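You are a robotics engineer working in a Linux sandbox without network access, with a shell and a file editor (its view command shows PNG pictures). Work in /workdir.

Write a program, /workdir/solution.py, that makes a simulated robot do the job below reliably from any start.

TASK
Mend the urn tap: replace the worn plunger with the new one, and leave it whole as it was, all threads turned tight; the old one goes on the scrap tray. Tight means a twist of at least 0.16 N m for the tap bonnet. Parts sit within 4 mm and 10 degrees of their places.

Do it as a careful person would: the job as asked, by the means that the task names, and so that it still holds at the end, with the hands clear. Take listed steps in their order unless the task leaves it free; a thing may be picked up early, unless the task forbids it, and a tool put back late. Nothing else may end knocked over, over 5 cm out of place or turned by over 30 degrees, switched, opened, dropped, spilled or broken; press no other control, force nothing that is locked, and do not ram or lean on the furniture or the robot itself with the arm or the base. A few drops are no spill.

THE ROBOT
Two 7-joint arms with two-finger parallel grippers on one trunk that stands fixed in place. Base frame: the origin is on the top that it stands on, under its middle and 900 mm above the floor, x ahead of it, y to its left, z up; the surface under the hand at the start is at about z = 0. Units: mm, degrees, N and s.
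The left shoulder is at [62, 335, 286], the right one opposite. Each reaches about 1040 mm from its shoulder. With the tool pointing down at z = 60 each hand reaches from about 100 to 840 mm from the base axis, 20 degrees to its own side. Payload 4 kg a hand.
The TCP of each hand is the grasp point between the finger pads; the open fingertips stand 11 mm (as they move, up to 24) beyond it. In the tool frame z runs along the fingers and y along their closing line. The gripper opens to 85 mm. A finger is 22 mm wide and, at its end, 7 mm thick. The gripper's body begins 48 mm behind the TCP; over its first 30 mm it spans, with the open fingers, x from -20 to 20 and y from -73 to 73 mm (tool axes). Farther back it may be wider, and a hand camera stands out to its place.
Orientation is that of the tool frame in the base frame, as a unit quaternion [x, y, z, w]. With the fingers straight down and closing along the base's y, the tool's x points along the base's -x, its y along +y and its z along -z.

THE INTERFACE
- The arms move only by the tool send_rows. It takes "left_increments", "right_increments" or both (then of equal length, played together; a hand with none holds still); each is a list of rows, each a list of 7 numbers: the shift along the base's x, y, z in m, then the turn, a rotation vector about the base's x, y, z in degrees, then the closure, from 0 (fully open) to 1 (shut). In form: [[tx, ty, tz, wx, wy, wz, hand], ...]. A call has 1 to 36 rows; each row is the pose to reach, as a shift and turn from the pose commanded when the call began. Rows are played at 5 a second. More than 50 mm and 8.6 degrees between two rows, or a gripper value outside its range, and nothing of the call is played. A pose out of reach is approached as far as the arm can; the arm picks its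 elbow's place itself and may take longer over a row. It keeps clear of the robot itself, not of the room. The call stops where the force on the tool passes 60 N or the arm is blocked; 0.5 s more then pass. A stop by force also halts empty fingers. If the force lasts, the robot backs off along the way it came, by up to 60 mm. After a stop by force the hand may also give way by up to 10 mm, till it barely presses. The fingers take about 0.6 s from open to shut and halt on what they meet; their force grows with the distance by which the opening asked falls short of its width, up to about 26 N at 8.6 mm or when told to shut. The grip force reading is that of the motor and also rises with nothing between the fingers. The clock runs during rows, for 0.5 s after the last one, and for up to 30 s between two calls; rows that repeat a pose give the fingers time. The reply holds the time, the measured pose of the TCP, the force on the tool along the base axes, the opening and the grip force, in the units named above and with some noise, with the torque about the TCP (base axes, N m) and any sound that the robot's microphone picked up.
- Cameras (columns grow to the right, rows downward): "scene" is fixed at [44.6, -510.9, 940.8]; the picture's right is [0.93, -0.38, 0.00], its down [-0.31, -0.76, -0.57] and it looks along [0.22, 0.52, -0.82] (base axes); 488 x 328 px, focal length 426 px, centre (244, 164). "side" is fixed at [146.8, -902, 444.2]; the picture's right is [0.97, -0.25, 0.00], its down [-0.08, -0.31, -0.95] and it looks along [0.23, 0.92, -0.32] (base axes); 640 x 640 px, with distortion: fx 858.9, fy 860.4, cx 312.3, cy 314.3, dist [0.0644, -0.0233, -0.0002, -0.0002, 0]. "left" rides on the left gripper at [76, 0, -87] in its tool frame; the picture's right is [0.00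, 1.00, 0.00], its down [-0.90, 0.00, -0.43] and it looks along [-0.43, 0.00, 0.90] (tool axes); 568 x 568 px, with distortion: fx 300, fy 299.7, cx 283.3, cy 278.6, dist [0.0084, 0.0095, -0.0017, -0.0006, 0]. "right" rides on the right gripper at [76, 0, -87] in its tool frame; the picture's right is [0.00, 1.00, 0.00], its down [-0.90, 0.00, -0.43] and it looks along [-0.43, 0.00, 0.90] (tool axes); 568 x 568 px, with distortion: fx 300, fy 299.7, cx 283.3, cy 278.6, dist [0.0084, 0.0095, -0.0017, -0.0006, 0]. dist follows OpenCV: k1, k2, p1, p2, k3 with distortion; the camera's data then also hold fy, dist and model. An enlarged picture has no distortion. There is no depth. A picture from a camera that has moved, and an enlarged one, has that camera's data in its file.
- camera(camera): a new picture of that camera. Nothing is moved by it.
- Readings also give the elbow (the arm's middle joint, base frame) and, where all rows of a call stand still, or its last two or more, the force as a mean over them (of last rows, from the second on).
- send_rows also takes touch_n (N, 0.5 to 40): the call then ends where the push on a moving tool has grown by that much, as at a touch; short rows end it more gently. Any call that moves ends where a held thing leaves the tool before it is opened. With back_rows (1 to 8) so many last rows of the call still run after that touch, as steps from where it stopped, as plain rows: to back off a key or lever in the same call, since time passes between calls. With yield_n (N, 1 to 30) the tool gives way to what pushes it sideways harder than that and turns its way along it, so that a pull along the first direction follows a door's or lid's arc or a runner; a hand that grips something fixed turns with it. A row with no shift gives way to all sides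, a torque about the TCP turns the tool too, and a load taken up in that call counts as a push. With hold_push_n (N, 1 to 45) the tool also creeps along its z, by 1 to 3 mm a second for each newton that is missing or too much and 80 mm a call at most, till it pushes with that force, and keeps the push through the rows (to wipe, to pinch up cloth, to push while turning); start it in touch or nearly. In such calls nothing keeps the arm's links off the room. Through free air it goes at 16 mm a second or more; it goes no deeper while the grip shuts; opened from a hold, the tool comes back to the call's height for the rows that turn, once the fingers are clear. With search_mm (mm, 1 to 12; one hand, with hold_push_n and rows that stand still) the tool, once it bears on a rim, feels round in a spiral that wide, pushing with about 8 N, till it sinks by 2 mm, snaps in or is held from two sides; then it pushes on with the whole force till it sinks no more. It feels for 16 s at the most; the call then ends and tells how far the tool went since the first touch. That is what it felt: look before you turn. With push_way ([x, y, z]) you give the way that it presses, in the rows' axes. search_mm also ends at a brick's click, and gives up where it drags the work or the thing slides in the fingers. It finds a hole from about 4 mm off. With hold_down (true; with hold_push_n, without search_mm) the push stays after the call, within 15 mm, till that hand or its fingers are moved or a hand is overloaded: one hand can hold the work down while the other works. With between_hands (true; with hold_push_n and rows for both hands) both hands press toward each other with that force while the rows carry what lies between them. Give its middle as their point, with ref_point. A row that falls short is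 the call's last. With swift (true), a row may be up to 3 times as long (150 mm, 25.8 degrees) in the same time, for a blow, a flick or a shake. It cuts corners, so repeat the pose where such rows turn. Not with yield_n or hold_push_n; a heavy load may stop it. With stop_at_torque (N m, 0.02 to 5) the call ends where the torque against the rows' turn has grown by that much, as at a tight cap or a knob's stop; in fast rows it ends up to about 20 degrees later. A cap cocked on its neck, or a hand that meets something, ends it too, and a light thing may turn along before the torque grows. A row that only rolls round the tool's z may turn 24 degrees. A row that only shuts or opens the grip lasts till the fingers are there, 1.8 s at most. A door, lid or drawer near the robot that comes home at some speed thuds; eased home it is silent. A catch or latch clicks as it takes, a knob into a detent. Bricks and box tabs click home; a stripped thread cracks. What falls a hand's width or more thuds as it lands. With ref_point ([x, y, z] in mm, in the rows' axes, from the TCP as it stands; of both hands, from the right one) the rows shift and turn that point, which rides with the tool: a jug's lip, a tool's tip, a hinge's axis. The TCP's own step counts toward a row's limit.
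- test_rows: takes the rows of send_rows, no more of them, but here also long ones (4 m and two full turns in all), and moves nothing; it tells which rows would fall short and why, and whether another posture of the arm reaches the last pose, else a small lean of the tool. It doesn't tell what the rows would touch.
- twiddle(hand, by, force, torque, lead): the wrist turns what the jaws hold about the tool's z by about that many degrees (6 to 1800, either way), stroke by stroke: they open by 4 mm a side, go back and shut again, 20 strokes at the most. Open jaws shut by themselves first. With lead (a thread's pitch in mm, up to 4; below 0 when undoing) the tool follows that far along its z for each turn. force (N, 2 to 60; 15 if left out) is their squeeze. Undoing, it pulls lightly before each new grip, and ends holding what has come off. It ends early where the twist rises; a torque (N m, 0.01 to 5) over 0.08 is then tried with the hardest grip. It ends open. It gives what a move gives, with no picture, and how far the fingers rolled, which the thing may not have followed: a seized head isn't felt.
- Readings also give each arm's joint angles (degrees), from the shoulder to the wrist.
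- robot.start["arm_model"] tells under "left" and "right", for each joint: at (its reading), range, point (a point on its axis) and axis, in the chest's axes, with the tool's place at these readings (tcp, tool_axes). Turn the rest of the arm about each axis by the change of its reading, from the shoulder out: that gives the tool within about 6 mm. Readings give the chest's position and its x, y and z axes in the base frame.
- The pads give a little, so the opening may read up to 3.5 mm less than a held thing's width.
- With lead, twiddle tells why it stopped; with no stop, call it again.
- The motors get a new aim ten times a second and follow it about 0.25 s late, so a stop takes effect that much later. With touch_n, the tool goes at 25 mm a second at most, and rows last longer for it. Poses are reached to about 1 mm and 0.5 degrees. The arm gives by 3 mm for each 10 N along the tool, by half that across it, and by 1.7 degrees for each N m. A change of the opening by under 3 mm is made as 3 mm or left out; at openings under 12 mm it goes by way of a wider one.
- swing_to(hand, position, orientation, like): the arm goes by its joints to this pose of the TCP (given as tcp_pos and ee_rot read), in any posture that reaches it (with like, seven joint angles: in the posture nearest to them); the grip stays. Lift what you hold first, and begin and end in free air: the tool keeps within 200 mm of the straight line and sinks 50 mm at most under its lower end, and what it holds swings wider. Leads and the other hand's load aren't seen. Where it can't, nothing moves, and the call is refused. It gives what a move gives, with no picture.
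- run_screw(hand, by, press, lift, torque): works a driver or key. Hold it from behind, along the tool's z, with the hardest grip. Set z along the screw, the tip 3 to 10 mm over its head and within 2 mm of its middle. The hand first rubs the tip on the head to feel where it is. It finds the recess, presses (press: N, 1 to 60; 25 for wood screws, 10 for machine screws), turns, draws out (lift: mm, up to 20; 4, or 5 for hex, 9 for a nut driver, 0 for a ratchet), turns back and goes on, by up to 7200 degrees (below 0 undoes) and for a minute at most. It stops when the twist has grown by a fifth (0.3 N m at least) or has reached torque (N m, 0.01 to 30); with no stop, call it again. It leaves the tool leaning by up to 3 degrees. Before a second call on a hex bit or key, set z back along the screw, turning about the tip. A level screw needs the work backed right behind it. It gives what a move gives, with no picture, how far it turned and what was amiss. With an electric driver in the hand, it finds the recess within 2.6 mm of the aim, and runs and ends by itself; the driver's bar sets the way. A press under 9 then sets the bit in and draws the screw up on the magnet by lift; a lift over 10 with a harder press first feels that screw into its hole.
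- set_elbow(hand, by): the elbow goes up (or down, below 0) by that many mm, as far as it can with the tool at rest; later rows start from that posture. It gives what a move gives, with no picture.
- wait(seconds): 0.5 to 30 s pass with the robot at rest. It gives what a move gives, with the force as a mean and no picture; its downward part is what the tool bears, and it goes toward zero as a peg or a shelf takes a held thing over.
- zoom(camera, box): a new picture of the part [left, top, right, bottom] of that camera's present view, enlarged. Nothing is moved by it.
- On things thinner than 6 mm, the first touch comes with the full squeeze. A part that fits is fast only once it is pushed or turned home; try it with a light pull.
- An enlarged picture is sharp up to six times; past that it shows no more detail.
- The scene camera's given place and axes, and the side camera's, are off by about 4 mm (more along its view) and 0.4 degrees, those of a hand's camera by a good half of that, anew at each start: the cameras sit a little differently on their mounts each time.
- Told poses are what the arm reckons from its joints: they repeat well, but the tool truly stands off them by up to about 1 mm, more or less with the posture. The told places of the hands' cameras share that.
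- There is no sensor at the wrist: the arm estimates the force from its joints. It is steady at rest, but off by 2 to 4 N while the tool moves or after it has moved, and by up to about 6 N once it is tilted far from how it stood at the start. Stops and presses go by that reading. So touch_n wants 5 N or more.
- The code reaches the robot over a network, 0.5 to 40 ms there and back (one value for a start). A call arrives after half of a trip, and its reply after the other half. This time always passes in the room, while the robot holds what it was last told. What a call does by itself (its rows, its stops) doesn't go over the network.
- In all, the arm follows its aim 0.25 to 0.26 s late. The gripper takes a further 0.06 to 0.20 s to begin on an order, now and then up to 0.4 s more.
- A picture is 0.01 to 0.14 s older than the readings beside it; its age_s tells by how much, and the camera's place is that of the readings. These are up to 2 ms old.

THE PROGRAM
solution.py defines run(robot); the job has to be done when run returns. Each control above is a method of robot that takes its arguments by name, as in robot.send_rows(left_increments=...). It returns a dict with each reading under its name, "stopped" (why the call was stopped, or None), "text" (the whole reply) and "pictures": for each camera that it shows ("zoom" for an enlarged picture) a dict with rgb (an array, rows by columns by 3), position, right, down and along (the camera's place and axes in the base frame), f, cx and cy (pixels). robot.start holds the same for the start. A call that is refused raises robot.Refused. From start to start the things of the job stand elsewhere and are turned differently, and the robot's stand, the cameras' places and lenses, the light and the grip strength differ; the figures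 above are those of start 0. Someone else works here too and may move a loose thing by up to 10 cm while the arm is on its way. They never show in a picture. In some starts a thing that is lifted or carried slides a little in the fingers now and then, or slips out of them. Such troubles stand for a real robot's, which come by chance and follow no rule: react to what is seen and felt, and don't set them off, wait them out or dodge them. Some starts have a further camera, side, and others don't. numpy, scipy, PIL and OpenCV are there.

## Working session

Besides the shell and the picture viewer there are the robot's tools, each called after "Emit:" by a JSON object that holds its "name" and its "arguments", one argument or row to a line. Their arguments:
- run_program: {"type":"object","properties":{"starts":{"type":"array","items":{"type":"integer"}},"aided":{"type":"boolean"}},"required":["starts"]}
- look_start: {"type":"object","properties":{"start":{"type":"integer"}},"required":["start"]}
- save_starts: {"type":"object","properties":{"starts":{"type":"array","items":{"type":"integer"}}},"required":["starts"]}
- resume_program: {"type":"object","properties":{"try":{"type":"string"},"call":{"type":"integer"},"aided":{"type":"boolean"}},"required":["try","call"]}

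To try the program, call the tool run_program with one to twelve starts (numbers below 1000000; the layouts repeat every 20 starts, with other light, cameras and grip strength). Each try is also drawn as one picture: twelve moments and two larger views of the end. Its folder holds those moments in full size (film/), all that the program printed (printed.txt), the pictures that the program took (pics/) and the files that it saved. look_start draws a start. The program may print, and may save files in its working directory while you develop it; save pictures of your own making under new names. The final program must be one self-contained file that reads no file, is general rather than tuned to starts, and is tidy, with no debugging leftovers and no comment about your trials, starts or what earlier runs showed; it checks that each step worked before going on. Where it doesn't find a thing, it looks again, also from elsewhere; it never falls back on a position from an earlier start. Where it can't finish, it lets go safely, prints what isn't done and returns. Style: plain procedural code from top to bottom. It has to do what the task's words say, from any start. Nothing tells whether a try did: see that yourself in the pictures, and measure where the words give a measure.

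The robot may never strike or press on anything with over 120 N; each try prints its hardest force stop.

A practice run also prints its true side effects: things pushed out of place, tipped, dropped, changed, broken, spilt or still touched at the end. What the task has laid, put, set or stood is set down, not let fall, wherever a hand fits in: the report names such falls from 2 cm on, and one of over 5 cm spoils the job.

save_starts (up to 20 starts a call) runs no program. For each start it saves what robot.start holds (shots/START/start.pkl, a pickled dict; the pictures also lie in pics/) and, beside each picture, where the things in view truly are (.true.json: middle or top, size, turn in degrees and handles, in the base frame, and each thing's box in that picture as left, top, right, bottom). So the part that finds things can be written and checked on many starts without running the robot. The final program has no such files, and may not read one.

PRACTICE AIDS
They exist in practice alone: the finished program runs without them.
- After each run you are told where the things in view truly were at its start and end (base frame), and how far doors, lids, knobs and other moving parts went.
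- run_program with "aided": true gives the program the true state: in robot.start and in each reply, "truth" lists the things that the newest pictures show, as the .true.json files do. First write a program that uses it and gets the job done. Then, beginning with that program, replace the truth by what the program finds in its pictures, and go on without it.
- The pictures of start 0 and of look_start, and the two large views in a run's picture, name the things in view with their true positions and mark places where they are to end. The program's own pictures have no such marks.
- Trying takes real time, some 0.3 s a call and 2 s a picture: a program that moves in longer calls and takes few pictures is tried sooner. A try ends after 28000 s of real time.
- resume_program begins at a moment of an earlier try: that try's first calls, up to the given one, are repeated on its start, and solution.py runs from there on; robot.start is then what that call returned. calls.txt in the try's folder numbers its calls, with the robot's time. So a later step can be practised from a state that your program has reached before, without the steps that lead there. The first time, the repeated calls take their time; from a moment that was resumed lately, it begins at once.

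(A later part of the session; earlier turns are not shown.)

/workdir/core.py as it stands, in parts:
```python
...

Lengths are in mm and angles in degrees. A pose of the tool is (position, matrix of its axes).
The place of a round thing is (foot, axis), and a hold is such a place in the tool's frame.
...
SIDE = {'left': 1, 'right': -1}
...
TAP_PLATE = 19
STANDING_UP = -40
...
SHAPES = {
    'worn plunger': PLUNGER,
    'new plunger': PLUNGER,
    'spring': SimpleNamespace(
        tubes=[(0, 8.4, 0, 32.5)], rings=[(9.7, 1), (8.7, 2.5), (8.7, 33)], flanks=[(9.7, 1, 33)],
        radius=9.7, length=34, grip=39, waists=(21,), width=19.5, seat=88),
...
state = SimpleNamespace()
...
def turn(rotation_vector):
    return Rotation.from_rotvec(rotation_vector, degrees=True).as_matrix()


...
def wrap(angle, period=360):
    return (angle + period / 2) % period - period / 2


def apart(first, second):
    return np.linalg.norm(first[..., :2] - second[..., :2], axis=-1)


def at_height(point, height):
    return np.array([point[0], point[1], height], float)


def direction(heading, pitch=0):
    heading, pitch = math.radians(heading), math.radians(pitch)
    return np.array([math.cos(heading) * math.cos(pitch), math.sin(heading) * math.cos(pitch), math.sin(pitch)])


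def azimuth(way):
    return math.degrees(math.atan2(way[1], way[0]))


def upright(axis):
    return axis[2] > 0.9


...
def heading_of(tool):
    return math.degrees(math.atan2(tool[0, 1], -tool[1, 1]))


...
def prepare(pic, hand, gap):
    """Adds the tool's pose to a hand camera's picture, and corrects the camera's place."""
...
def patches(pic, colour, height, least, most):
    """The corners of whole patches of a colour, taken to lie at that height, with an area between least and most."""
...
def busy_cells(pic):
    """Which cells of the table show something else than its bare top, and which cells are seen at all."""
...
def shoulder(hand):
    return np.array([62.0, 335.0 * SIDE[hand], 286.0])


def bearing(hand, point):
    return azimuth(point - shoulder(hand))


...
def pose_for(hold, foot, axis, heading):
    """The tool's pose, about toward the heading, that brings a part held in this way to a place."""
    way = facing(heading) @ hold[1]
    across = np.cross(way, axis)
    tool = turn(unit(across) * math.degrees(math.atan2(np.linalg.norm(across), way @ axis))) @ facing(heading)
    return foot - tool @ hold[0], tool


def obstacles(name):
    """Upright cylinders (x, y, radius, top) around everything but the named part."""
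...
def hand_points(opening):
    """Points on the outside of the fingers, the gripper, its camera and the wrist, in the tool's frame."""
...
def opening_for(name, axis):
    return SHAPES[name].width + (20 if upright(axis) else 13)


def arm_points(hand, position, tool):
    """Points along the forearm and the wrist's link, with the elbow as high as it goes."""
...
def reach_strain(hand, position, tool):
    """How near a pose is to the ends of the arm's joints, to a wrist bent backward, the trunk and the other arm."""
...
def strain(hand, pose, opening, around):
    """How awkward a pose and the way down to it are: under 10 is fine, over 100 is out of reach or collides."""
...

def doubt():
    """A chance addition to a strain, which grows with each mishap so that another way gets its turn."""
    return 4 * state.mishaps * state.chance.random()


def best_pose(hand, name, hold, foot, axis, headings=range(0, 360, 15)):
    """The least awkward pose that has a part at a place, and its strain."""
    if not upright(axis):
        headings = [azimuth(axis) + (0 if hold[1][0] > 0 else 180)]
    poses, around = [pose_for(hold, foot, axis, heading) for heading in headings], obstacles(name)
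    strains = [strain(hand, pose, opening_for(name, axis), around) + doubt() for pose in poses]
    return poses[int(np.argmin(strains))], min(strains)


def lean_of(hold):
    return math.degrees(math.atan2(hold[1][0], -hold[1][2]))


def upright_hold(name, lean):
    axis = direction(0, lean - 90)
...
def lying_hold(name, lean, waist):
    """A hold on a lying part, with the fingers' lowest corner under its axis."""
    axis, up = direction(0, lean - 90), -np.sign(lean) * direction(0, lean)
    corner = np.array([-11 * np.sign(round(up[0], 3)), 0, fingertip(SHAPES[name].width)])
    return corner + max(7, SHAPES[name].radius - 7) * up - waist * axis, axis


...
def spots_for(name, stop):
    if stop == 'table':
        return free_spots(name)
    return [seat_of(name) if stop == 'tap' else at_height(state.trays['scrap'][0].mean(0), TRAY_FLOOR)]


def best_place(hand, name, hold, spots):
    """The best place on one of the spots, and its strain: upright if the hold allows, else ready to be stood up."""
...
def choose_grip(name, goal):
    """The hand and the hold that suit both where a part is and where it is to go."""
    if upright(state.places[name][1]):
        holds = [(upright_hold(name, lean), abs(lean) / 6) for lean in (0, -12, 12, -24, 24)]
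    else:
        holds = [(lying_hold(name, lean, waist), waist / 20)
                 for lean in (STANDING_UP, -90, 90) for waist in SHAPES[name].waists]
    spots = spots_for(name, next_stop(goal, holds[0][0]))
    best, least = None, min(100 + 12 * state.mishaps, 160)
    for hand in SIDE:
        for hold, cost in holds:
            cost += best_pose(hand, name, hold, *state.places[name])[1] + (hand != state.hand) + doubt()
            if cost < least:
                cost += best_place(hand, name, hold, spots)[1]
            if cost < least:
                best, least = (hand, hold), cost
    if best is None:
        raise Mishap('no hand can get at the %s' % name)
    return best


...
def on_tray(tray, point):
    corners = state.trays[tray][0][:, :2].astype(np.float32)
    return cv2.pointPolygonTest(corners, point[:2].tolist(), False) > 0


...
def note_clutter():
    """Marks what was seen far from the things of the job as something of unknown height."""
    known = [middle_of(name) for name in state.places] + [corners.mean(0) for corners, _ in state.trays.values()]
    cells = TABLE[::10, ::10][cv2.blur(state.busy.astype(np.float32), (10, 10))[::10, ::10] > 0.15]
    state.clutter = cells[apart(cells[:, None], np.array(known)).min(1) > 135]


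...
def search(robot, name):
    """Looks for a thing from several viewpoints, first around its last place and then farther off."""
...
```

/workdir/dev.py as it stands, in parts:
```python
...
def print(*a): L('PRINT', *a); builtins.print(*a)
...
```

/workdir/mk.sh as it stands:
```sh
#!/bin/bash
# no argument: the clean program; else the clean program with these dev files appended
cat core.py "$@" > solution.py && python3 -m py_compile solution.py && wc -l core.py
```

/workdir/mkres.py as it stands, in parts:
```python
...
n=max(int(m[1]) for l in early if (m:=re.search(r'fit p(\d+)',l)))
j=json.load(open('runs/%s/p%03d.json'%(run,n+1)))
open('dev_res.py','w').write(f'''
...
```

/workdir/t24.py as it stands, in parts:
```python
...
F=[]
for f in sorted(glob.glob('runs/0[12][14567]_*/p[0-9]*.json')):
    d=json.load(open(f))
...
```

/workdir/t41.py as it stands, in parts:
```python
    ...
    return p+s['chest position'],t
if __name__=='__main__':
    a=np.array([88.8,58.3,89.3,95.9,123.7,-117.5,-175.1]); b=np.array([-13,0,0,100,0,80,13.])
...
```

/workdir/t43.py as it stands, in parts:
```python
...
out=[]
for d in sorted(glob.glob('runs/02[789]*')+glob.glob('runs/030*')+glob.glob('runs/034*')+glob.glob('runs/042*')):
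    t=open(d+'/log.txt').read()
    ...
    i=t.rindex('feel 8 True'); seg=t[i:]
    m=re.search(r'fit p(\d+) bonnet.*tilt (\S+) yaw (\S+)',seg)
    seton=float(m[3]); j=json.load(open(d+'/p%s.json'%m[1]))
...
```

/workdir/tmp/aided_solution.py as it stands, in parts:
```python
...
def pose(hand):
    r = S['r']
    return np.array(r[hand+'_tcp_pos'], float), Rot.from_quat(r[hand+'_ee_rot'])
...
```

```bash
cd /workdir && cat dev_slip.py && ./mk.sh dev.py dev_slip.py
```

```text
# practice only: makes the fingers lose a part at a chance moment while it is lifted or carried
S = {'plan': None, 'count': 0}
def INJECT(spy, name, kw):
    if S['plan'] is None:
        S['rng'] = rng = np.random.default_rng(int(spy.start['pictures']['scene']['rgb'].sum() % 100003))
        S['plan'] = {int(k): int(rng.integers(0, 4)) for k in rng.choice(6, NSLIP, replace=False)}
        L('PLAN', S['plan'])
    step = D.get('brought', 0)
    if name == 'send_rows' and state.held and step in S['plan'] and S.get('lifted') and 'touch_n' not in kw:
        if S['plan'][step] > 0: S['plan'][step] -= 1; return
        del S['plan'][step]
        key = state.hand + '_increments'; rows = np.array(kw[key]); n = int(S['rng'].integers(1, len(rows) + 1))
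        spy._r.send_rows(**{key: rows[:n].tolist()})
        spy._r.send_rows(**{key: [[0] * 6 + [1 - (SHAPES[state.held].width + 8) / 85]] * 5})
        L('SLIP', state.held)
        return {key: [[0] * 6 + [1]] * 2}
NSLIP = 2
_wrap('pick', lambda *a: S.update(lifted=True))
_wrap('release', lambda *a: S.update(lifted=False))
_wrap('recover', lambda *a: S.update(lifted=False))
_wrap('bring', lambda *a: D.update(brought=D.get('brought', 0) + 1))
1246 core.py
```

Emit:
{"name": "run_program", "arguments": {
  "starts": [400,401,402,403,404,405,406,407,408,409],
  "aided": true
}}

```text
start 400: the program ran to its end; ended at 702 s after 438 calls; force stops 0; side effects: none; picture: runs/043_start400/film.png
truly, at the start (base frame, mm): urn tap body middle [239.0, -68.0, 50.0], turned -77.0 degrees; new plunger middle [267.0, 158.0, 40.0], turned -91.0 degrees; tap bonnet middle [225.0, -71.0, 135.0], turned -77.0 degrees; scrap tray middle [281.0, -260.0, 15.0], turned 36.0 degrees; urn tap leaflet middle [662.0, 120.0, 133.0], turned -85.0 degrees; chopping board middle [650.0, -320.0, 7.0], turned 90.0 degrees; tea towel middle [549.0, -680.0, 3.0], its own corners [[661.0, -770.0, 1.0], [662.0, -764.0, 3.0], [654.0, -765.0, 5.0], [651.0, -768.0, 6.0]], 26% lying open; spares tray middle [267.0, 178.0, 9.0], turned -91.0 degrees
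truly, at the end (base frame, mm): urn tap body middle [238.0, -69.0, 50.0], turned -76.0 degrees; new plunger middle [224.0, -73.0, 102.0], turned -120.0 degrees; tap spring middle [225.0, -74.0, 105.0], turned 82.0 degrees; tap bonnet middle [224.0, -72.0, 135.0], turned -73.0 degrees; worn plunger middle [283.0, -264.0, 40.0], turned -76.0 degrees; scrap tray middle [281.0, -260.0, 15.0], turned 36.0 degrees
Trying again: the spring is no longer in the fingers
Trying again: the bonnet is no longer in the fingers
Trying again: the hand does not reach there

start 401: the program ran to its end; ended at 568 s after 361 calls; force stops 0; side effects: none; picture: runs/043_start401/film.png
truly, at the start (base frame, mm): urn tap body middle [298.0, 75.0, 50.0], turned -51.0 degrees; new plunger middle [336.0, 312.0, 40.0], turned -71.0 degrees; tap bonnet middle [287.0, 66.0, 135.0], turned -51.0 degrees; scrap tray middle [206.0, -153.0, 15.0], turned 4.0 degrees; urn tap leaflet middle [603.0, 302.0, 133.0], turned -84.0 degrees; spares tray middle [329.0, 331.0, 9.0], turned -71.0 degrees; chopping board middle [650.0, -220.0, 7.0], turned 90.0 degrees
truly, at the end (base frame, mm): urn tap body middle [297.0, 75.0, 50.0], turned -52.0 degrees; new plunger middle [286.0, 66.0, 102.0], turned -75.0 degrees; tap spring middle [286.0, 66.0, 105.0], turned -21.0 degrees; tap bonnet middle [286.0, 66.0, 135.0], turned -52.0 degrees; worn plunger middle [203.0, -156.0, 40.0], turned -82.0 degrees; scrap tray middle [206.0, -153.0, 15.0], turned 4.0 degrees
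truly, parts that move: label drawer slides from 0 (shut) to 240 (open) mm: 0 at the start, 0 to 0 on the way, 0 at the end; scoop drawer slides from 0 (shut) to 240 (open) mm: 0 at the start, 0 to 0 on the way, 0 at the end
Trying again: the bonnet is no longer in the fingers
Trying again: the new plunger is no longer in the fingers

start 402: the program ran to its end; ended at 693 s after 416 calls; force stops 0; side effects: ut old was dropped, not set down; picture: runs/043_start402/film.png
truly, at the start (base frame, mm): urn tap body middle [172.0, -56.0, 50.0], turned -88.0 degrees; new plunger middle [269.0, 114.0, 40.0], turned -70.0 degrees; tap bonnet middle [157.0, -57.0, 135.0], turned -88.0 degrees; scrap tray middle [278.0, -262.0, 15.0], turned -76.0 degrees; urn tap leaflet middle [586.0, 77.0, 133.0], turned -106.0 degrees; chopping board middle [600.0, -420.0, 7.0], turned 90.0 degrees; spares tray middle [262.0, 133.0, 9.0], turned -70.0 degrees
truly, at the end (base frame, mm): urn tap body middle [172.0, -57.0, 50.0], turned -88.0 degrees; new plunger middle [157.0, -57.0, 102.0], turned -100.0 degrees; tap spring middle [157.0, -56.0, 105.0], turned -72.0 degrees; tap bonnet middle [157.0, -57.0, 135.0], turned -84.0 degrees; worn plunger middle [232.0, -264.0, 25.0], turned -63.0 degrees; scrap tray middle [277.0, -263.0, 15.0], turned -76.0 degrees
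Trying again: the bonnet is no longer in the fingers
Trying again: the worn plunger is no longer in the fingers
Trying again: no hand can get at the worn plunger
Trying again: the fingers met something over the worn plunger
Trying again: the fingers met something over the worn plunger

start 403: the program ran to its end; ended at 560 s after 356 calls; force stops 0; side effects: none; picture: runs/043_start403/film.png
truly, at the start (base frame, mm): urn tap body middle [332.0, 26.0, 50.0], turned -27.0 degrees; new plunger middle [303.0, 257.0, 40.0], turned -65.0 degrees; tap bonnet middle [326.0, 13.0, 135.0], turned -27.0 degrees; scrap tray middle [223.0, -196.0, 15.0], turned 78.0 degrees; urn tap leaflet middle [626.0, 151.0, 133.0], turned -89.0 degrees; spares tray middle [294.0, 275.0, 9.0], turned -65.0 degrees; chopping board middle [650.0, -270.0, 7.0], turned 90.0 degrees
truly, at the end (base frame, mm): urn tap body middle [333.0, 26.0, 50.0], turned -27.0 degrees; new plunger middle [326.0, 12.0, 102.0], turned -15.0 degrees; tap spring middle [327.0, 12.0, 105.0], turned -27.0 degrees; tap bonnet middle [326.0, 12.0, 135.0], turned 153.0 degrees; worn plunger middle [221.0, -197.0, 40.0], turned -57.0 degrees; scrap tray middle [223.0, -196.0, 15.0], turned 78.0 degrees
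Trying again: the bonnet is no longer in the fingers
Trying again: the new plunger is no longer in the fingers

start 404: the program ran to its end; ended at 558 s after 354 calls; force stops 0; side effects: none; picture: runs/043_start404/film.png
truly, at the start (base frame, mm): urn tap body middle [382.0, -81.0, 50.0], turned -134.0 degrees; new plunger middle [274.0, 161.0, 40.0], turned -88.0 degrees; tap bonnet middle [371.0, -71.0, 135.0], turned -134.0 degrees; scrap tray middle [311.0, -298.0, 15.0], turned -78.0 degrees; urn tap leaflet middle [622.0, 112.0, 133.0], turned -96.0 degrees; spares tray middle [273.0, 181.0, 9.0], turned -88.0 degrees
truly, at the end (base frame, mm): urn tap body middle [381.0, -81.0, 50.0], turned -134.0 degrees; new plunger middle [371.0, -71.0, 102.0], turned 172.0 degrees; tap spring middle [371.0, -72.0, 105.0], turned -143.0 degrees; tap bonnet middle [371.0, -71.0, 135.0], turned -132.0 degrees; worn plunger middle [313.0, -302.0, 40.0], turned -164.0 degrees; scrap tray middle [311.0, -298.0, 15.0], turned -78.0 degrees
truly, parts that move: utensil drawer slides from 0 (shut) to 368 (open) mm: 0 at the start, 0 to 0 on the way, 0 at the end
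Trying again: the new plunger is no longer in the fingers
Trying again: the spring is no longer in the fingers

start 405: the program ran to its end; ended at 708 s after 472 calls; force stops 0; side effects: none; picture: runs/043_start405/film.png
truly, at the start (base frame, mm): urn tap body middle [156.0, 67.0, 50.0], turned -68.0 degrees; new plunger middle [244.0, 219.0, 40.0], turned -98.0 degrees; tap bonnet middle [142.0, 61.0, 135.0], turned -68.0 degrees; scrap tray middle [255.0, -182.0, 15.0], turned 95.0 degrees; urn tap leaflet middle [496.0, 171.0, 133.0], turned -102.0 degrees; spares tray middle [247.0, 239.0, 9.0], turned -98.0 degrees
truly, at the end (base frame, mm): urn tap body middle [155.0, 67.0, 50.0], turned -68.0 degrees; new plunger middle [166.0, 203.0, 10.0], turned 16.0 degrees; tap spring middle [285.0, -33.0, 17.0], turned -74.0 degrees; tap bonnet middle [294.0, 98.0, 45.0], turned -169.0 degrees; worn plunger middle [253.0, -185.0, 40.0], turned -68.0 degrees; scrap tray middle [255.0, -182.0, 15.0], turned 95.0 degrees; tea towel middle [499.0, -680.0, 3.0], its own corners [[611.0, -770.0, 1.0], [612.0, -764.0, 3.0], [604.0, -765.0, 5.0], [601.0, -768.0, 6.0]], 26% lying open
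Trying again: the new plunger is no longer in the fingers
Trying again: no hand can get at the new plunger
Trying again: no hand can get at the new plunger
Trying again: no hand can get at the new plunger
Trying again: no hand can get at the new plunger
Trying again: no hand can get at the new plunger
Trying again: no hand can get at the new plunger
Trying again: no hand can get at the new plunger
Trying again: no hand can get at the new plunger
Trying again: no hand can get at the new plunger
Trying again: no hand can get at the new plunger
Trying again: no hand can get at the new plunger
Trying again: no hand can get at the new plunger
Trying again: no hand can get at the new plunger
Stopped, as the new plunger could not be brought to the tap. Not done: new plunger to the tap, spring to the tap, bonnet to the tap.

start 406: the program ran to its end; ended at 663 s after 400 calls; force stops 0; side effects: none; picture: runs/043_start406/film.png
truly, at the start (base frame, mm): urn tap body middle [175.0, -22.0, 50.0], turned -59.0 degrees; new plunger middle [300.0, 196.0, 40.0], turned -95.0 degrees; tap bonnet middle [162.0, -30.0, 135.0], turned -59.0 degrees; scrap tray middle [234.0, -255.0, 15.0], turned -16.0 degrees; urn tap leaflet middle [582.0, 157.0, 133.0], turned -108.0 degrees; spares tray middle [302.0, 215.0, 9.0], turned -95.0 degrees; chopping board middle [600.0, -320.0, 7.0], turned 90.0 degrees
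truly, at the end (base frame, mm): urn tap body middle [175.0, -22.0, 50.0], turned -59.0 degrees; new plunger middle [300.0, 196.0, 40.0], turned -95.0 degrees; tap spring middle [162.0, -30.0, 105.0], turned -59.0 degrees; tap bonnet middle [271.0, -31.0, 25.0], turned 175.0 degrees; worn plunger middle [162.0, -30.0, 102.0], turned -59.0 degrees; scrap tray middle [234.0, -255.0, 15.0], turned -16.0 degrees; tea towel middle [499.0, -680.0, 3.0], its own corners [[611.0, -770.0, 1.0], [612.0, -764.0, 3.0], [604.0, -765.0, 5.0], [601.0, -768.0, 6.0]], 26% lying open
truly, parts that move: label drawer slides from 0 (shut) to 240 (open) mm: 0 at the start, 0 to 0 on the way, 0 at the end; scoop drawer slides from 0 (shut) to 240 (open) mm: 0 at the start, 0 to 0 on the way, 0 at the end
Trying again: the bonnet is no longer in the fingers
Trying again: no hand can get at the bonnet
Trying again: no hand can get at the bonnet
Trying again: no hand can get at the bonnet
Trying again: no hand can get at the bonnet
Trying again: no hand can get at the bonnet
Trying again: no hand can get at the bonnet
Trying again: no hand can get at the bonnet
Trying again: no hand can get at the bonnet
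Trying again: no hand can get at the bonnet
Trying again: no hand can get at the bonnet
Trying again: no hand can get at the bonnet
Trying again: no hand can get at the bonnet
Trying again: no hand can get at the bonnet
Stopped, as the bonnet could not be brought to the table. Not done: bonnet to the table, spring to the table, worn plunger to the scrap tray, new plunger to the tap, spring to the tap, bonnet to the tap.

start 407: the program ran to its end; ended at 494 s after 315 calls; force stops 0; side effects: none; picture: runs/043_start407/film.png
truly, at the start (base frame, mm): urn tap body middle [363.0, -89.0, 50.0], turned -129.0 degrees; new plunger middle [300.0, 116.0, 40.0], turned -97.0 degrees; tap bonnet middle [352.0, -79.0, 135.0], turned -129.0 degrees; scrap tray middle [251.0, -319.0, 15.0], turned 57.0 degrees; urn tap leaflet middle [628.0, 119.0, 133.0], turned -73.0 degrees; spares tray middle [302.0, 136.0, 9.0], turned -97.0 degrees
truly, at the end (base frame, mm): urn tap body middle [363.0, -88.0, 50.0], turned -129.0 degrees; new plunger middle [352.0, -79.0, 102.0], turned -107.0 degrees; tap spring middle [352.0, -81.0, 105.0], turned -152.0 degrees; tap bonnet middle [352.0, -79.0, 135.0], turned -129.0 degrees; worn plunger middle [253.0, -319.0, 40.0], turned -144.0 degrees; scrap tray middle [251.0, -319.0, 15.0], turned 57.0 degrees
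truly, parts that move: label drawer slides from 0 (shut) to 240 (open) mm: 0 at the start, 0 to 0 on the way, 0 at the end; scoop drawer slides from 0 (shut) to 240 (open) mm: 0 at the start, 0 to 0 on the way, 0 at the end
Trying again: the spring is no longer in the fingers

start 408: the program ran to its end; ended at 791 s after 497 calls; force stops 0; side effects: ut old was dropped, not set down; picture: runs/043_start408/film.png
truly, at the start (base frame, mm): urn tap body middle [272.0, -8.0, 50.0], turned -43.0 degrees; new plunger middle [211.0, 165.0, 40.0], turned -99.0 degrees; tap bonnet middle [261.0, -19.0, 135.0], turned -43.0 degrees; scrap tray middle [214.0, -297.0, 15.0], turned 110.0 degrees; urn tap leaflet middle [560.0, 81.0, 133.0], turned -97.0 degrees; chopping board middle [550.0, -370.0, 7.0], turned 90.0 degrees; spares tray middle [214.0, 185.0, 9.0], turned -99.0 degrees
truly, at the end (base frame, mm): urn tap body middle [272.0, -9.0, 50.0], turned -43.0 degrees; new plunger middle [261.0, -20.0, 102.0], turned -54.0 degrees; tap bonnet middle [261.0, -20.0, 135.0], turned -43.0 degrees; worn plunger middle [211.0, -299.0, 40.0], turned 5.0 degrees; scrap tray middle [214.0, -297.0, 15.0], turned 110.0 degrees; tea towel middle [449.0, -730.0, 3.0], its own corners [[561.0, -820.0, 1.0], [562.0, -814.0, 3.0], [554.0, -815.0, 5.0], [551.0, -818.0, 6.0]], 26% lying open
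truly, parts that move: label drawer slides from 0 (shut) to 240 (open) mm: 0 at the start, 0 to 0 on the way, 0 at the end; scoop drawer slides from 0 (shut) to 240 (open) mm: 0 at the start, 0 to 0 on the way, 0 at the end
Trying again: the spring is no longer in the fingers
Trying again: the fingers did not close on the spring
Trying again: the fingers did not close on the spring
Trying again: the fingers did not close on the spring
Trying again: the worn plunger is no longer in the fingers
Trying again: the new plunger does not go home in the tap

start 409: the program ran to its end; ended at 678 s after 415 calls; force stops 0; side effects: none; picture: runs/043_start409/film.png
truly, at the start (base frame, mm): urn tap body middle [174.0, 19.0, 50.0], turned -58.0 degrees; new plunger middle [216.0, 253.0, 40.0], turned -107.0 degrees; tap bonnet middle [161.0, 11.0, 135.0], turned -58.0 degrees; scrap tray middle [199.0, -196.0, 15.0], turned 148.0 degrees; urn tap leaflet middle [512.0, 221.0, 133.0], turned -81.0 degrees; chopping board middle [550.0, -270.0, 7.0], turned 90.0 degrees; spares tray middle [222.0, 272.0, 9.0], turned -107.0 degrees
truly, at the end (base frame, mm): urn tap body middle [174.0, 18.0, 50.0], turned -58.0 degrees; new plunger middle [161.0, 10.0, 102.0], turned -107.0 degrees; tap spring middle [162.0, 11.0, 105.0], turned -73.0 degrees; tap bonnet middle [161.0, 10.0, 135.0], turned -58.0 degrees; worn plunger middle [195.0, -197.0, 40.0], turned -59.0 degrees; scrap tray middle [199.0, -196.0, 15.0], turned 148.0 degrees; tea towel middle [449.0, -630.0, 3.0], its own corners [[561.0, -720.0, 1.0], [562.0, -714.0, 3.0], [554.0, -715.0, 5.0], [551.0, -718.0, 6.0]], 26% lying open
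truly, parts that move: label drawer slides from 0 (shut) to 240 (open) mm: 0 at the start, 0 to 0 on the way, 0 at the end; scoop drawer slides from 0 (shut) to 240 (open) mm: 0 at the start, 0 to 0 on the way, 0 at the end
Trying again: the spring is no longer in the fingers
Trying again: the bonnet is no longer in the fingers
```

```bash
cd /workdir && for s in 405 406; do grep "FOUND\|bracket\|SLIP" runs/043_start$s/log.txt | cut -c1-150 | head -5; done; for s in 400 402 408; do echo == $s; grep "FOUND\|SLIP\|MISHAP\|choose.*[49]0$" runs/043_start$s/log.txt | cut -c1-150 ; done
```

```text
 49  85.8 bracket 21.47620473467191 -0.52379526532809 clutter 193
169 269.6 SLIP new plunger
184 298.5 FOUND new plunger [182.74 170.76  13.32] [-0.43  0.89 -0.15] true-est [-1.4  0.1  2. ] tilt 98 yaw 16.0
207 332.5 FOUND new plunger [183.24 170.26  14.32] [-0.43  0.89 -0.15] true-est [-1.9  0.6  1. ] tilt 98 yaw 16.0
230 366.3 FOUND new plunger [183.24 170.26  14.32] [-0.43  0.89 -0.15] true-est [-1.9  0.6  1. ] tilt 98 yaw 16.0
 48  83.4 bracket 30.952711467973984 -0.04728853202601613 clutter 147
 97 170.1 SLIP bonnet
112 197.5 FOUND bonnet [295.26   6.65  20.78] [-0.52 -0.85  0.09] true-est [-0.8  0.6  0.3] tilt 83 yaw 175.0
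135 232.0 FOUND bonnet [295.16   5.99  19.02] [-0.52 -0.85  0.13] true-est [-0.8  1.1  0.3] tilt 83 yaw 175.0
158 270.6 FOUND bonnet [295.76   6.65  21.78] [-0.52 -0.85  0.09] true-est [-1.3  0.6 -0.7] tilt 83 yaw 175.0
== 400
119 204.2 SLIP spring
120 208.3 !! MISHAP the spring is no longer in the fingers
134 229.3 FOUND spring [186.07  10.12   0.  ] [0. 0. 1.] true-est [-2.1  0.9  0. ] tilt 0 yaw -99.0
273 415.0 SLIP bonnet
274 419.5 !! MISHAP the bonnet is no longer in the fingers
288 441.4 FOUND bonnet [223.98 -73.09  90.  ] [0. 0. 1.] true-est [1.  0.1 0. ] tilt 1 yaw -77.0
343 536.8 !! MISHAP the hand does not reach there
== 402
100 175.8 SLIP bonnet
101 180.0 !! MISHAP the bonnet is no longer in the fingers
115 202.9 FOUND bonnet [308.52 -56.31   0.  ] [0. 0. 1.] true-est [-0.5 -1.7  0. ] tilt 0 yaw -45.0
185 316.3 SLIP worn plunger
186 321.0 !! MISHAP the worn plunger is no longer in the fingers
200 344.3 FOUND worn plunger [ 256.4  -237.6    11.19] [-0.66 -0.66  0.34] true-est [ 0.5 -1.5  1.5] tilt 70 yaw -63.0
209 360.9 !! MISHAP no hand can get at the worn plunger
223 381.3 FOUND worn plunger [ 256.27 -236.48   12.19] [-0.65 -0.68  0.34] true-est [ 0.  -2.   0.5] tilt 70 yaw -63.0
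232 396.4 choose worn plunger left hold [42.    0.   17.35] -90
239 408.6 !! MISHAP the fingers met something over the worn plunger
252 432.8 FOUND worn plunger [ 254.27 -237.48   11.19] [-0.65 -0.68  0.34] true-est [ 1.  -2.   1.5] tilt 70 yaw -63.0
261 446.2 choose worn plunger left hold [60.    0.   17.35] -90
268 458.3 !! MISHAP the fingers met something over the worn plunger
281 481.7 FOUND worn plunger [ 254.27 -237.98   11.69] [-0.65 -0.68  0.34] true-est [ 1.  -1.5  1. ] tilt 70 yaw -63.0
== 408
117 194.3 SLIP spring
118 198.2 !! MISHAP the spring is no longer in the fingers
132 219.6 FOUND spring [261.91 -22.84  95.5 ] [0. 0. 1.] true-est [ 42.1 -39.2 -76.5] tilt 0 yaw -60.0
150 243.5 !! MISHAP the fingers did not close on the spring
163 264.2 FOUND spring [261.45 -22.87  95.  ] [0. 0. 1.] true-est [ 42.6 -39.1 -76. ] tilt 0 yaw -60.0
181 288.9 !! MISHAP the fingers did not close on the spring
194 312.3 FOUND spring [261.37 -22.97  94.  ] [0. 0. 1.] true-est [ 42.6 -39.  -75. ] tilt 0 yaw -60.0
213 344.9 !! MISHAP the fingers did not close on the spring
226 367.1 FOUND spring [304.06 -60.48  19.  ] [0. 0. 1.] true-est [-0.1 -1.5  0. ] tilt 0 yaw -60.0
269 439.2 SLIP worn plunger
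270 444.6 !! MISHAP the worn plunger is no longer in the fingers
284 468.6 FOUND worn plunger [ 212.56 -299.25    4.  ] [0. 0. 1.] true-est [2.4 1.3 0. ] tilt 0 yaw -61.0
351 562.2 !! MISHAP the new plunger does not go home in the tap
364 582.7 FOUND new plunger [262.53 -19.31  66.  ] [0. 0. 1.] true-est [-1.5 -0.7  0. ] tilt 0 yaw -113.0
```

```bash
cd /workdir && python3 - <<'EOF'
import cv2,glob,numpy as np
ims=[]
for s in (405,406):
    fs=sorted(glob.glob('runs/043_start%d/p*.png'%s))
    for f in (fs[-5],fs[-1]):
        ims.append(cv2.resize(cv2.imread(f),(450,450)))
cv2.imwrite('tmp/v.png',np.vstack([np.hstack(ims[:2]),np.hstack(ims[2:])]))
EOF
```

```text
(no output)
```

View /workdir/tmp/v.png

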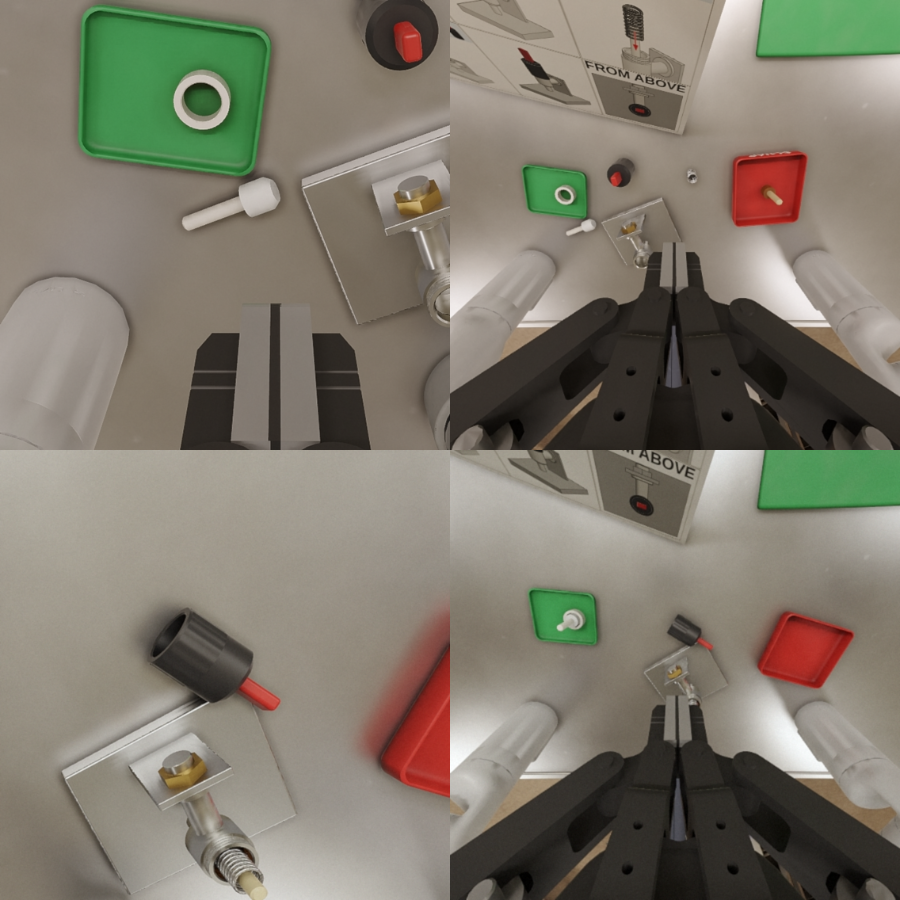

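```bash
cd /workdir && cat > t44.py <<'EOF'
import sys,glob,json,re,numpy as np,cv2
import core
from core import *
np.set_printoptions(suppress=True,precision=1,linewidth=200)
def load(run,n=None):
    log=open(run+'/log.txt').read()
    fs=sorted(glob.glob(run+'/p[0-9]*.json'))
    vars(state).update(hand='left',held=None,hold=None,mishaps=0,chance=np.random.default_rng(0),trays={},mounts={h:(np.zeros(3),np.zeros(3)) for h in SIDE},
        bracket=float(re.search(r'bracket (\S+)',log)[1]))
    def pic(f):
        j=json.load(open(f)); d={k:(np.array(v) if isinstance(v,list) and k in('position','right','down','along') else v) for k,v in j.items()}
        d['rgb']=cv2.imread(f[:-4]+'png')[:,:,::-1]; state.mounts[j['hand']]=tuple(np.array(j['mount']))
        return prepare(d,j['hand'],j['gap']),j
    def surv(f):
        p,j=pic(f)
        for tray, colour, height, area in (('scrap', is_red, 30, 130 * 140), ('spares', is_green, 18, 120 * 100)):
            for corners in patches(p, colour, height / 2, 0.8 * area, 1.5 * area): state.trays[tray] = corners, height
        state.busy, seen = busy_cells(p); state.bare = seen & ~state.busy
        return j
    surv(fs[0]); j=json.load(open(fs[12])); state.places={k:tuple(np.array(v)) for k,v in j['places'].items()}; note_clutter()
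    j=surv(fs[-1 if n is None else n]); state.places={k:tuple(np.array(v)) for k,v in j['places'].items()}
def explain(hand,pose,opening,name):
    around=obstacles(name); position,tool=pose
    points, arm = position + hand_points(opening) @ tool.T, np.vstack(arm_points(hand, *pose))
    gap=np.maximum(apart(points[:, None], around) - around[:, 2], points[:, 2:] - around[:, 3]); i,k=np.unravel_index(gap.argmin(),gap.shape)
    e,w=arm_points(hand,position,tool)[0][[0,-1]]
    return 'strain %.0f reach %.0f/%.0f span %.0f twist %.0f wrist %s room %.0f pt %s vs %s hc %d ac %d'%(strain(hand,pose,opening,around),reach_strain(hand,position,tool),reach_strain(hand,at_height(position,215),tool),np.linalg.norm(w-shoulder(hand)),wrap(heading_of(tool)-bearing(hand,w)),w.round(),gap.min(),hand_points(opening)[i].round(),around[k].round(),
        (apart(points[points[:, 2] < 300, None], state.clutter) < 25).any(),(apart(arm[(arm[:, 2] < 345) & (apart(arm, position) > 110), None], state.clutter) < 75).any())
if __name__=='__main__':
  for run,name,goal in (('runs/043_start405','new plunger','tap'),('runs/043_start406','bonnet','table')):
    load(run); print(run,state.places[name])
    for hand in SIDE:
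        for lean in (-40,-90,90):
            for waist in SHAPES[name].waists[:1]:
                hold=lying_hold(name,lean,waist); pose=best_pose(hand,name,hold,*state.places[name])[0]
                print(hand,lean,explain(hand,pose,opening_for(name,state.places[name][1]),name),'| place %.0f'%best_place(hand,name,hold,spots_for(name,'table'))[1])
EOF
python3 t44.py
```

```text
runs/043_start405 (array([183.2, 170.3,  14.3]), array([-0.4,  0.9, -0.1]))
left -40 strain 805 reach 136/116 span 160 twist -162 wrist [ 46. 459. 185.] room -77 pt [  35.   35. -200.] vs [ 62. 335.  85. 500.] hc 1 ac 1 | place 6
left -90 strain 299 reach 153/2 span 126 twist -19 wrist [145. 251. 331.] room -12 pt [ -40.   40. -300.] vs [ 62. 335.  85. 500.] hc 0 ac 0 | place 50
left 90 strain 482 reach 156/105 span 126 twist 161 wrist [145. 251. 331.] room -46 pt [ 105.  -24. -110.] vs [ 62. 335.  85. 500.] hc 1 ac 0 | place 38
right -40 strain 863 reach 192/193 span 800 twist -156 wrist [ 46. 459. 185.] room -77 pt [  35.   35. -200.] vs [ 62. 335.  85. 500.] hc 1 ac 1 | place 1
right -90 strain 249 reach 103/103 span 594 twist -146 wrist [145. 251. 331.] room -12 pt [ -40.   40. -300.] vs [ 62. 335.  85. 500.] hc 0 ac 0 | place 68
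right 90 strain 327 reach 1/1 span 594 twist 34 wrist [145. 251. 331.] room -46 pt [ 105.  -24. -110.] vs [ 62. 335.  85. 500.] hc 1 ac 0 | place 40
runs/043_start406 (array([295.3,   6.7,  20.8]), array([-0.5, -0.8,  0.1]))
left -40 strain 258 reach 131/131 span 564 twist 139 wrist [ 156. -220.  252.] room -8 pt [ 20. -58. -15.] vs [219.   4.  14.  97.] hc 0 ac 0 | place 0
left -90 strain 115 reach 2/2 span 410 twist 114 wrist [290.  -2. 340.] room -5 pt [  0. -58. -15.] vs [219.   4.  14.  97.] hc 0 ac 0 | place 32
left 90 strain 114 reach 1/1 span 410 twist -66 wrist [290.  -2. 340.] room -5 pt [  0.  58. -15.] vs [219.   4.  14.  97.] hc 0 ac 0 | place 26
right -40 strain 291 reach 165/129 span 153 twist 8 wrist [ 156. -220.  252.] room -8 pt [ 20. -58. -15.] vs [219.   4.  14.  97.] hc 0 ac 0 | place 7
right -90 strain 114 reach 0/0 span 407 twist 3 wrist [290.  -2. 340.] room -5 pt [  0. -58. -15.] vs [219.   4.  14.  97.] hc 0 ac 0 | place 27
right 90 strain 218 reach 104/104 span 407 twist -177 wrist [290.  -2. 340.] room -5 pt [  0.  58. -15.] vs [219.   4.  14.  97.] hc 0 ac 0 | place 28
```

```bash
cd /workdir && cat > t45.py <<'EOF'
import sys,pickle
from t44 import *
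rng=np.random.default_rng(1); rows=[]
LEANS=(-40,-55,-70,70,-90,90,-110,110,-125,125); ROLLS=(0,-10,10,-20,20)
for run in sorted(glob.glob('runs/034_start30[0-689]')+glob.glob('runs/042*')):
    log=open(run+'/log.txt').read()
    load(run,0)
    n=int(re.findall(r'fit p(\d+)',log[:log.index('BROUGHT worn')])[-1])
    places={k:tuple(np.array(v)) for k,v in json.load(open(run+'/p%03d.json'%n))['places'].items()}
    tap=places['neck'][0]
    for name in ('bonnet','spring','new plunger','worn plunger'):
        state.places=dict(places); end=places[name][0]; sh=SHAPES[name]; around=obstacles(name); k=0
        if name=='bonnet': del state.places['spring']; around=obstacles(name)
        while k<12:
            mid=at_height(tap+rng.random()*(end-tap)+rng.normal(0,45,3),0)
            axis=direction(rng.random()*360,-8.6 if 'plunger' in name else 0)
            plate=around[around[:,3]==TAP_PLATE]
            floor=TAP_PLATE if (apart(mid,plate)<10).any() else 4*any(on_tray(t,mid) for t in state.trays)
            mid[2]=floor+(9.5 if 'plunger' in name else sh.radius); foot=mid-sh.length/2*axis
            walls=around[around[:,3]>floor+3]
            hit=any((apart((foot+np.linspace(lo,hi,6)[:,None]*axis)[:,None],walls)-walls[:,2]).min()<r-1 for _,r,lo,hi in sh.tubes)
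            if hit: continue
            k+=1; state.places[name]=foot,axis
            T=np.zeros((2,len(LEANS),len(sh.waists),len(ROLLS)))
            for a,hand in enumerate(SIDE):
              for b,lean in enumerate(LEANS):
                for c,waist in enumerate(sh.waists):
                  hold=lying_hold(name,lean,waist); p,t=pose_for(hold,foot,axis,azimuth(axis)+(0 if hold[1][0]>0 else 180))
                  for d,r in enumerate(ROLLS):
                    R=turn(r*axis); T[a,b,c,d]=strain(hand,(foot+R@(p-foot),R@t),opening_for(name,axis),around)
            rows.append((run,name,foot,axis,T.min((0,2))))
pickle.dump(rows,open('tmp/mc.pkl','wb'))
EOF
time python3 t45.py; cat > t46.py <<'EOF'
import pickle,numpy as np
rows=pickle.load(open('tmp/mc.pkl','rb'))
LEANS=[-40,-55,-70,70,-90,90,-110,110,-125,125]; ROLLS=[0,-10,10,-20,20]
for label,leans,rolls in (('now',(-40,-90,90),(0,)),('+110',(-40,-90,90,110,-110),(0,)),('+70',(-40,-90,90,70,-70),(0,)),('+70,110',(-40,-90,90,70,-70,110,-110),(0,)),('all leans',LEANS,(0,)),('roll10',(-40,-90,90),(0,10,-10)),('roll20',(-40,-90,90),ROLLS),('70,110,roll10',(-40,-90,90,70,-70,110,-110),(0,10,-10)),('all',LEANS,ROLLS)):
    out=[]
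    for name in ('bonnet','spring','new plunger','worn plunger'):
        v=np.array([r[4][np.ix_([LEANS.index(l) for l in leans],[ROLLS.index(x) for x in rolls])].min() for r in rows if r[1]==name])
        out.append('%s %2.0f/%2.0f'%(name[:6],100*(v>60).mean(),100*(v>120).mean()))
    print('%-14s'%label,'  '.join(out))
EOF
python3 t46.py
```

```text
now            bonnet 20/16  spring 25/20  new pl 22/15  worn p 21/15
+110           bonnet 19/15  spring 23/19  new pl 16/11  worn p 14/11
+70            bonnet 18/14  spring 24/20  new pl 21/15  worn p 18/13
+70,110        bonnet 18/13  spring 22/18  new pl 16/11  worn p 12/ 9
all leans      bonnet 17/12  spring 21/18  new pl 15/ 9  worn p 10/ 7
roll10         bonnet 15/10  spring 18/15  new pl 15/ 8  worn p 15/10
roll20         bonnet 10/ 5  spring 17/13  new pl 12/ 6  worn p 13/ 8
70,110,roll10  bonnet 12/ 9  spring 17/14  new pl 10/ 6  worn p  9/ 6
all            bonnet  6/ 3  spring 14/12  new pl  5/ 2  worn p  8/ 4
real	2m10.818s
user	2m10.182s
sys	0m0.836s
```

```bash
cd /workdir && awk '$1>=286' runs/043_start400/log.txt | grep -v "survey" | cut -c1-200 | head -50
```

```text
288 441.4 FOUND bonnet [223.98 -73.09  90.  ] [0. 0. 1.] true-est [1.  0.1 0. ] tilt 1 yaw -77.0
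300 460.2 lever 1002.8 true-est [1.  0.1 0. ] tilt 1 yaw -77.0
304 463.3   fit p052 bonnet [224.94 -73.7   90.01] axis [ 0.11 -0.11] share 0.86 scan 0.77 true-est [ 0.1  0.7 -0. ] tilt 1 yaw -77.0
306 468.4   feel 9 False tcp [224.66 -73.9  140.33] miss [-0.28 -0.2   0.33] F [-0.5  0.   0.5] 
340 534.6    stop send_rows [224.7, -71.5, 152.7] F [-2.1, 3.5, -1.6] g 40.5 stopped in row 6 (left hand): the force on the tool changed by as much as was asked; the commanded pose now lies on the row
340 534.6   feel 9 True tcp [224.96 -71.9  152.93] miss [-1.6  0.2 -4.5] F [-2.1  3.5 -1.6] [224.66 -71.77 102.69]
343 536.8 !! MISHAP the hand does not reach there
343 536.8 PRINT Trying again: the hand does not reach there
359 569.5   feel 15 False tcp [362.81 -17.43 105.33] miss [0.51 0.65 0.09] F [-1.   0.   0.5] [362.31 -17.24  55.09]
362 571.2   fit p056 bonnet [361.36 -18.74  50.08] axis [0.46 0.52] share 0.90 scan 0.12 true-est [ 0.8  1.3 -0.1] tilt 1 yaw -30.0
362 571.2   hold [-0.88  0.42 55.16] 0.4
364 574.9    stop send_rows [362.9, -17.6, 55.0] F [-1.5, 2.0, 0.9] g 40.5 stopped in row 11 (left hand): the force on the tool changed by as much as was asked; the commanded pose now lies on the row'
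364 574.9   feel 7 True tcp [362.47 -17.97  55.34] miss [-0.08 -0.06  8.17] F [-1.5  2.   0.9] [361.67 -17.84   0.17]
368 578.9   fit p057 bonnet [361.56 -18.23  -0.14] axis [-0. -0.] share 0.93 scan 0.72 true-est [0.4 1.2 0.1] tilt 0 yaw -30.0
368 578.9 choose bonnet right hold [-0. -0. 50.] 0
373 590.8 lever 2129.0 true-est [0.4 1.2 0. ] tilt 0 yaw -30.0
375 595.4   feel 15 False tcp [360.98 -17.71 135.28] miss [-0.58  0.52  0.28] F [ 0.3  0.2 -0.3] 
378 597.1   fit p059 bonnet [363.19 -17.42  -0.06] axis [-0.06 -0.06] share 0.95 scan 0.63 true-est [-1.2  0.4  0.1] tilt 0 yaw -30.0
380 601.5   feel 9 False tcp [362.36 -17.53  50.14] miss [-0.83 -0.11  0.14] F [-0.5  0.2 -0.5] 
383 605.1 picked bonnet right hold [ 0.05  0.   50.34] gap 40.5 gripN 39.2 F [ 0.   1.  -2.9] j [ 39.  36. -10. 106.   9.  39.  -9.]
388 610.6   fit p060 neck [225.17 -72.73   0.08] axis [ 0. -0.] share 0.90 scan 0.72 
390 611.7   fit p061 bonnet [191.88 -72.79 158.07] axis [-0.34  0.17] share 0.88 scan 0.13 true-est [-1.7  0.7 -0.1] tilt 0 yaw -75.0
390 611.7   hold [ 0.05 -0.13 49.91] -0.2
392 617.1    stop send_rows [224.6, -72.1, 148.5] F [1.2, 0.5, 1.0] g 40.5 stopped in row 20 (right hand): the force on the tool changed by as much as was asked; the commanded pose now lies on the row
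392 617.1   feel 8 True tcp [225.05 -72.91 147.88] miss [-0.27 -0.01  8.47] F [1.2 0.5 1. ] [224.8  -72.77  97.97]
394 618.1   fit p062 bonnet [225.33 -72.46  97.98] axis [-0.11 -0.  ] share 0.89 scan 0.69 true-est [-1.4  0.4  0. ] tilt 0 yaw -76.0
394 618.1   hold [ 0.19 -0.18 49.96] -0.5
429 694.1    stop twiddle [223.9, -72.2, 140.1] F [0.2, 0.1, -0.7] g 60.8 the twist at the wrist rose to the torque asked for  41.0
432 696.2   fit p063 bonnet [225.2  -72.71  90.05] axis [-0.06 -0.06] share 0.94 scan 0.76 true-est [-1.2  0.7 -0.1] tilt 0 yaw -73.0
432 696.2 BROUGHT bonnet tap
434 701.5 END {'urn tap body': ([238.0, -69.0, 50.0], -76.0, 0), 'new plunger': ([224.0, -73.0, 102.0], -120.0, 2), 'tap bonnet': ([224.0, -72.0, 135.0], -73.0, 0), 'tap spring': ([225.0, -74.0, 105.0
```

```bash
cd /workdir && python3 - <<'EOF'
s = open('core.py').read()
old = s[s.index('def doubt():'):s.index('def lean_of(hold):')]
new = '''def doubt():
    """A chance addition to a strain, which grows with mishaps so that another way gets its turn."""
    return 4 * min(state.mishaps, 4) * state.chance.random()


def best_pose(hand, name, hold, foot, axis, headings=range(0, 360, 15)):
    """The least awkward pose that has a part at a place, and its strain; over a lying part the hand may cant."""
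    if upright(axis):
        options = [(pose_for(hold, foot, axis, heading), 0) for heading in headings]
    else:
        position, tool = pose_for(hold, foot, axis, azimuth(axis) + (0 if hold[1][0] > 0 else 180))
        options = [((foot + turn(cant * axis) @ (position - foot), turn(cant * axis) @ tool), 2 * abs(cant))
                   for cant in (0, -10, 10)]
    around, opening = obstacles(name), opening_for(name, axis)
    return min(((pose, cost + strain(hand, pose, opening, around) + doubt()) for pose, cost in options),
               key=lambda option: option[1])


'''
s = s.replace(old, new)
old = """        holds = [(lying_hold(name, lean, waist), waist / 20)
                 for lean in (STANDING_UP, -90, 90) for waist in SHAPES[name].waists]
"""
new = """        holds = [(lying_hold(name, lean, waist), waist / 20 + max(0, abs(lean) - 90) / 2)
                 for lean in (STANDING_UP, -90, 90, -110, 110) for waist in SHAPES[name].waists]
"""
assert old in s
s = s.replace(old, new)
open('core.py', 'w').write(s)
EOF
awk 'length>120' core.py
cat > t47.py <<'EOF'
import time
from t44 import *
for run,name,goal in (('runs/043_start405','new plunger','tap'),('runs/043_start406','bonnet','table')):
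    load(run)
    for m in (1,2,3,5,8):
        state.mishaps=m; t0=time.time()
        try:
            hand,hold=choose_grip(name,goal); pose,c=best_pose(hand,name,hold,*state.places[name]); pl=best_place(hand,name,hold,spots_for(name,'table'))
            print(name,m,hand,round(lean_of(hold)),hold[0],'tool z',pose[1][:,2]*100,'strain %.0f place %.0f'%(c,pl[1]),pl[0][0],'%.1fs'%(time.time()-t0))
        except Mishap as e: print(name,m,e,'%.1fs'%(time.time()-t0))
EOF
python3 t47.py
```

```text
new plunger 1 no hand can get at the new plunger 0.1s
new plunger 2 no hand can get at the new plunger 0.1s
new plunger 3 no hand can get at the new plunger 0.7s
new plunger 5 no hand can get at the new plunger 3.2s
new plunger 8 no hand can get at the new plunger 3.1s
bonnet 1 left 90 [-38.    0.    7.5] tool z [-19.3   1.8 -98.1] strain 32 place 29 [312.2 -71.7  21.7] 3.3s
bonnet 2 left 90 [-38.    0.    7.5] tool z [-19.3   1.8 -98.1] strain 31 place 32 [312.2 -71.7  21.7] 3.3s
bonnet 3 left 90 [-38.    0.    7.5] tool z [-19.3   1.8 -98.1] strain 34 place 38 [312.2 -71.7  21.7] 3.3s
bonnet 5 right -90 [38.   0.   7.5] tool z [-19.3   1.8 -98.1] strain 38 place 41 [312.2 -71.7  21.7] 3.4s
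bonnet 8 right -90 [38.   0.   7.5] tool z [-19.3   1.8 -98.1] strain 31 place 37 [312.2 -71.7  21.7] 3.4s
```

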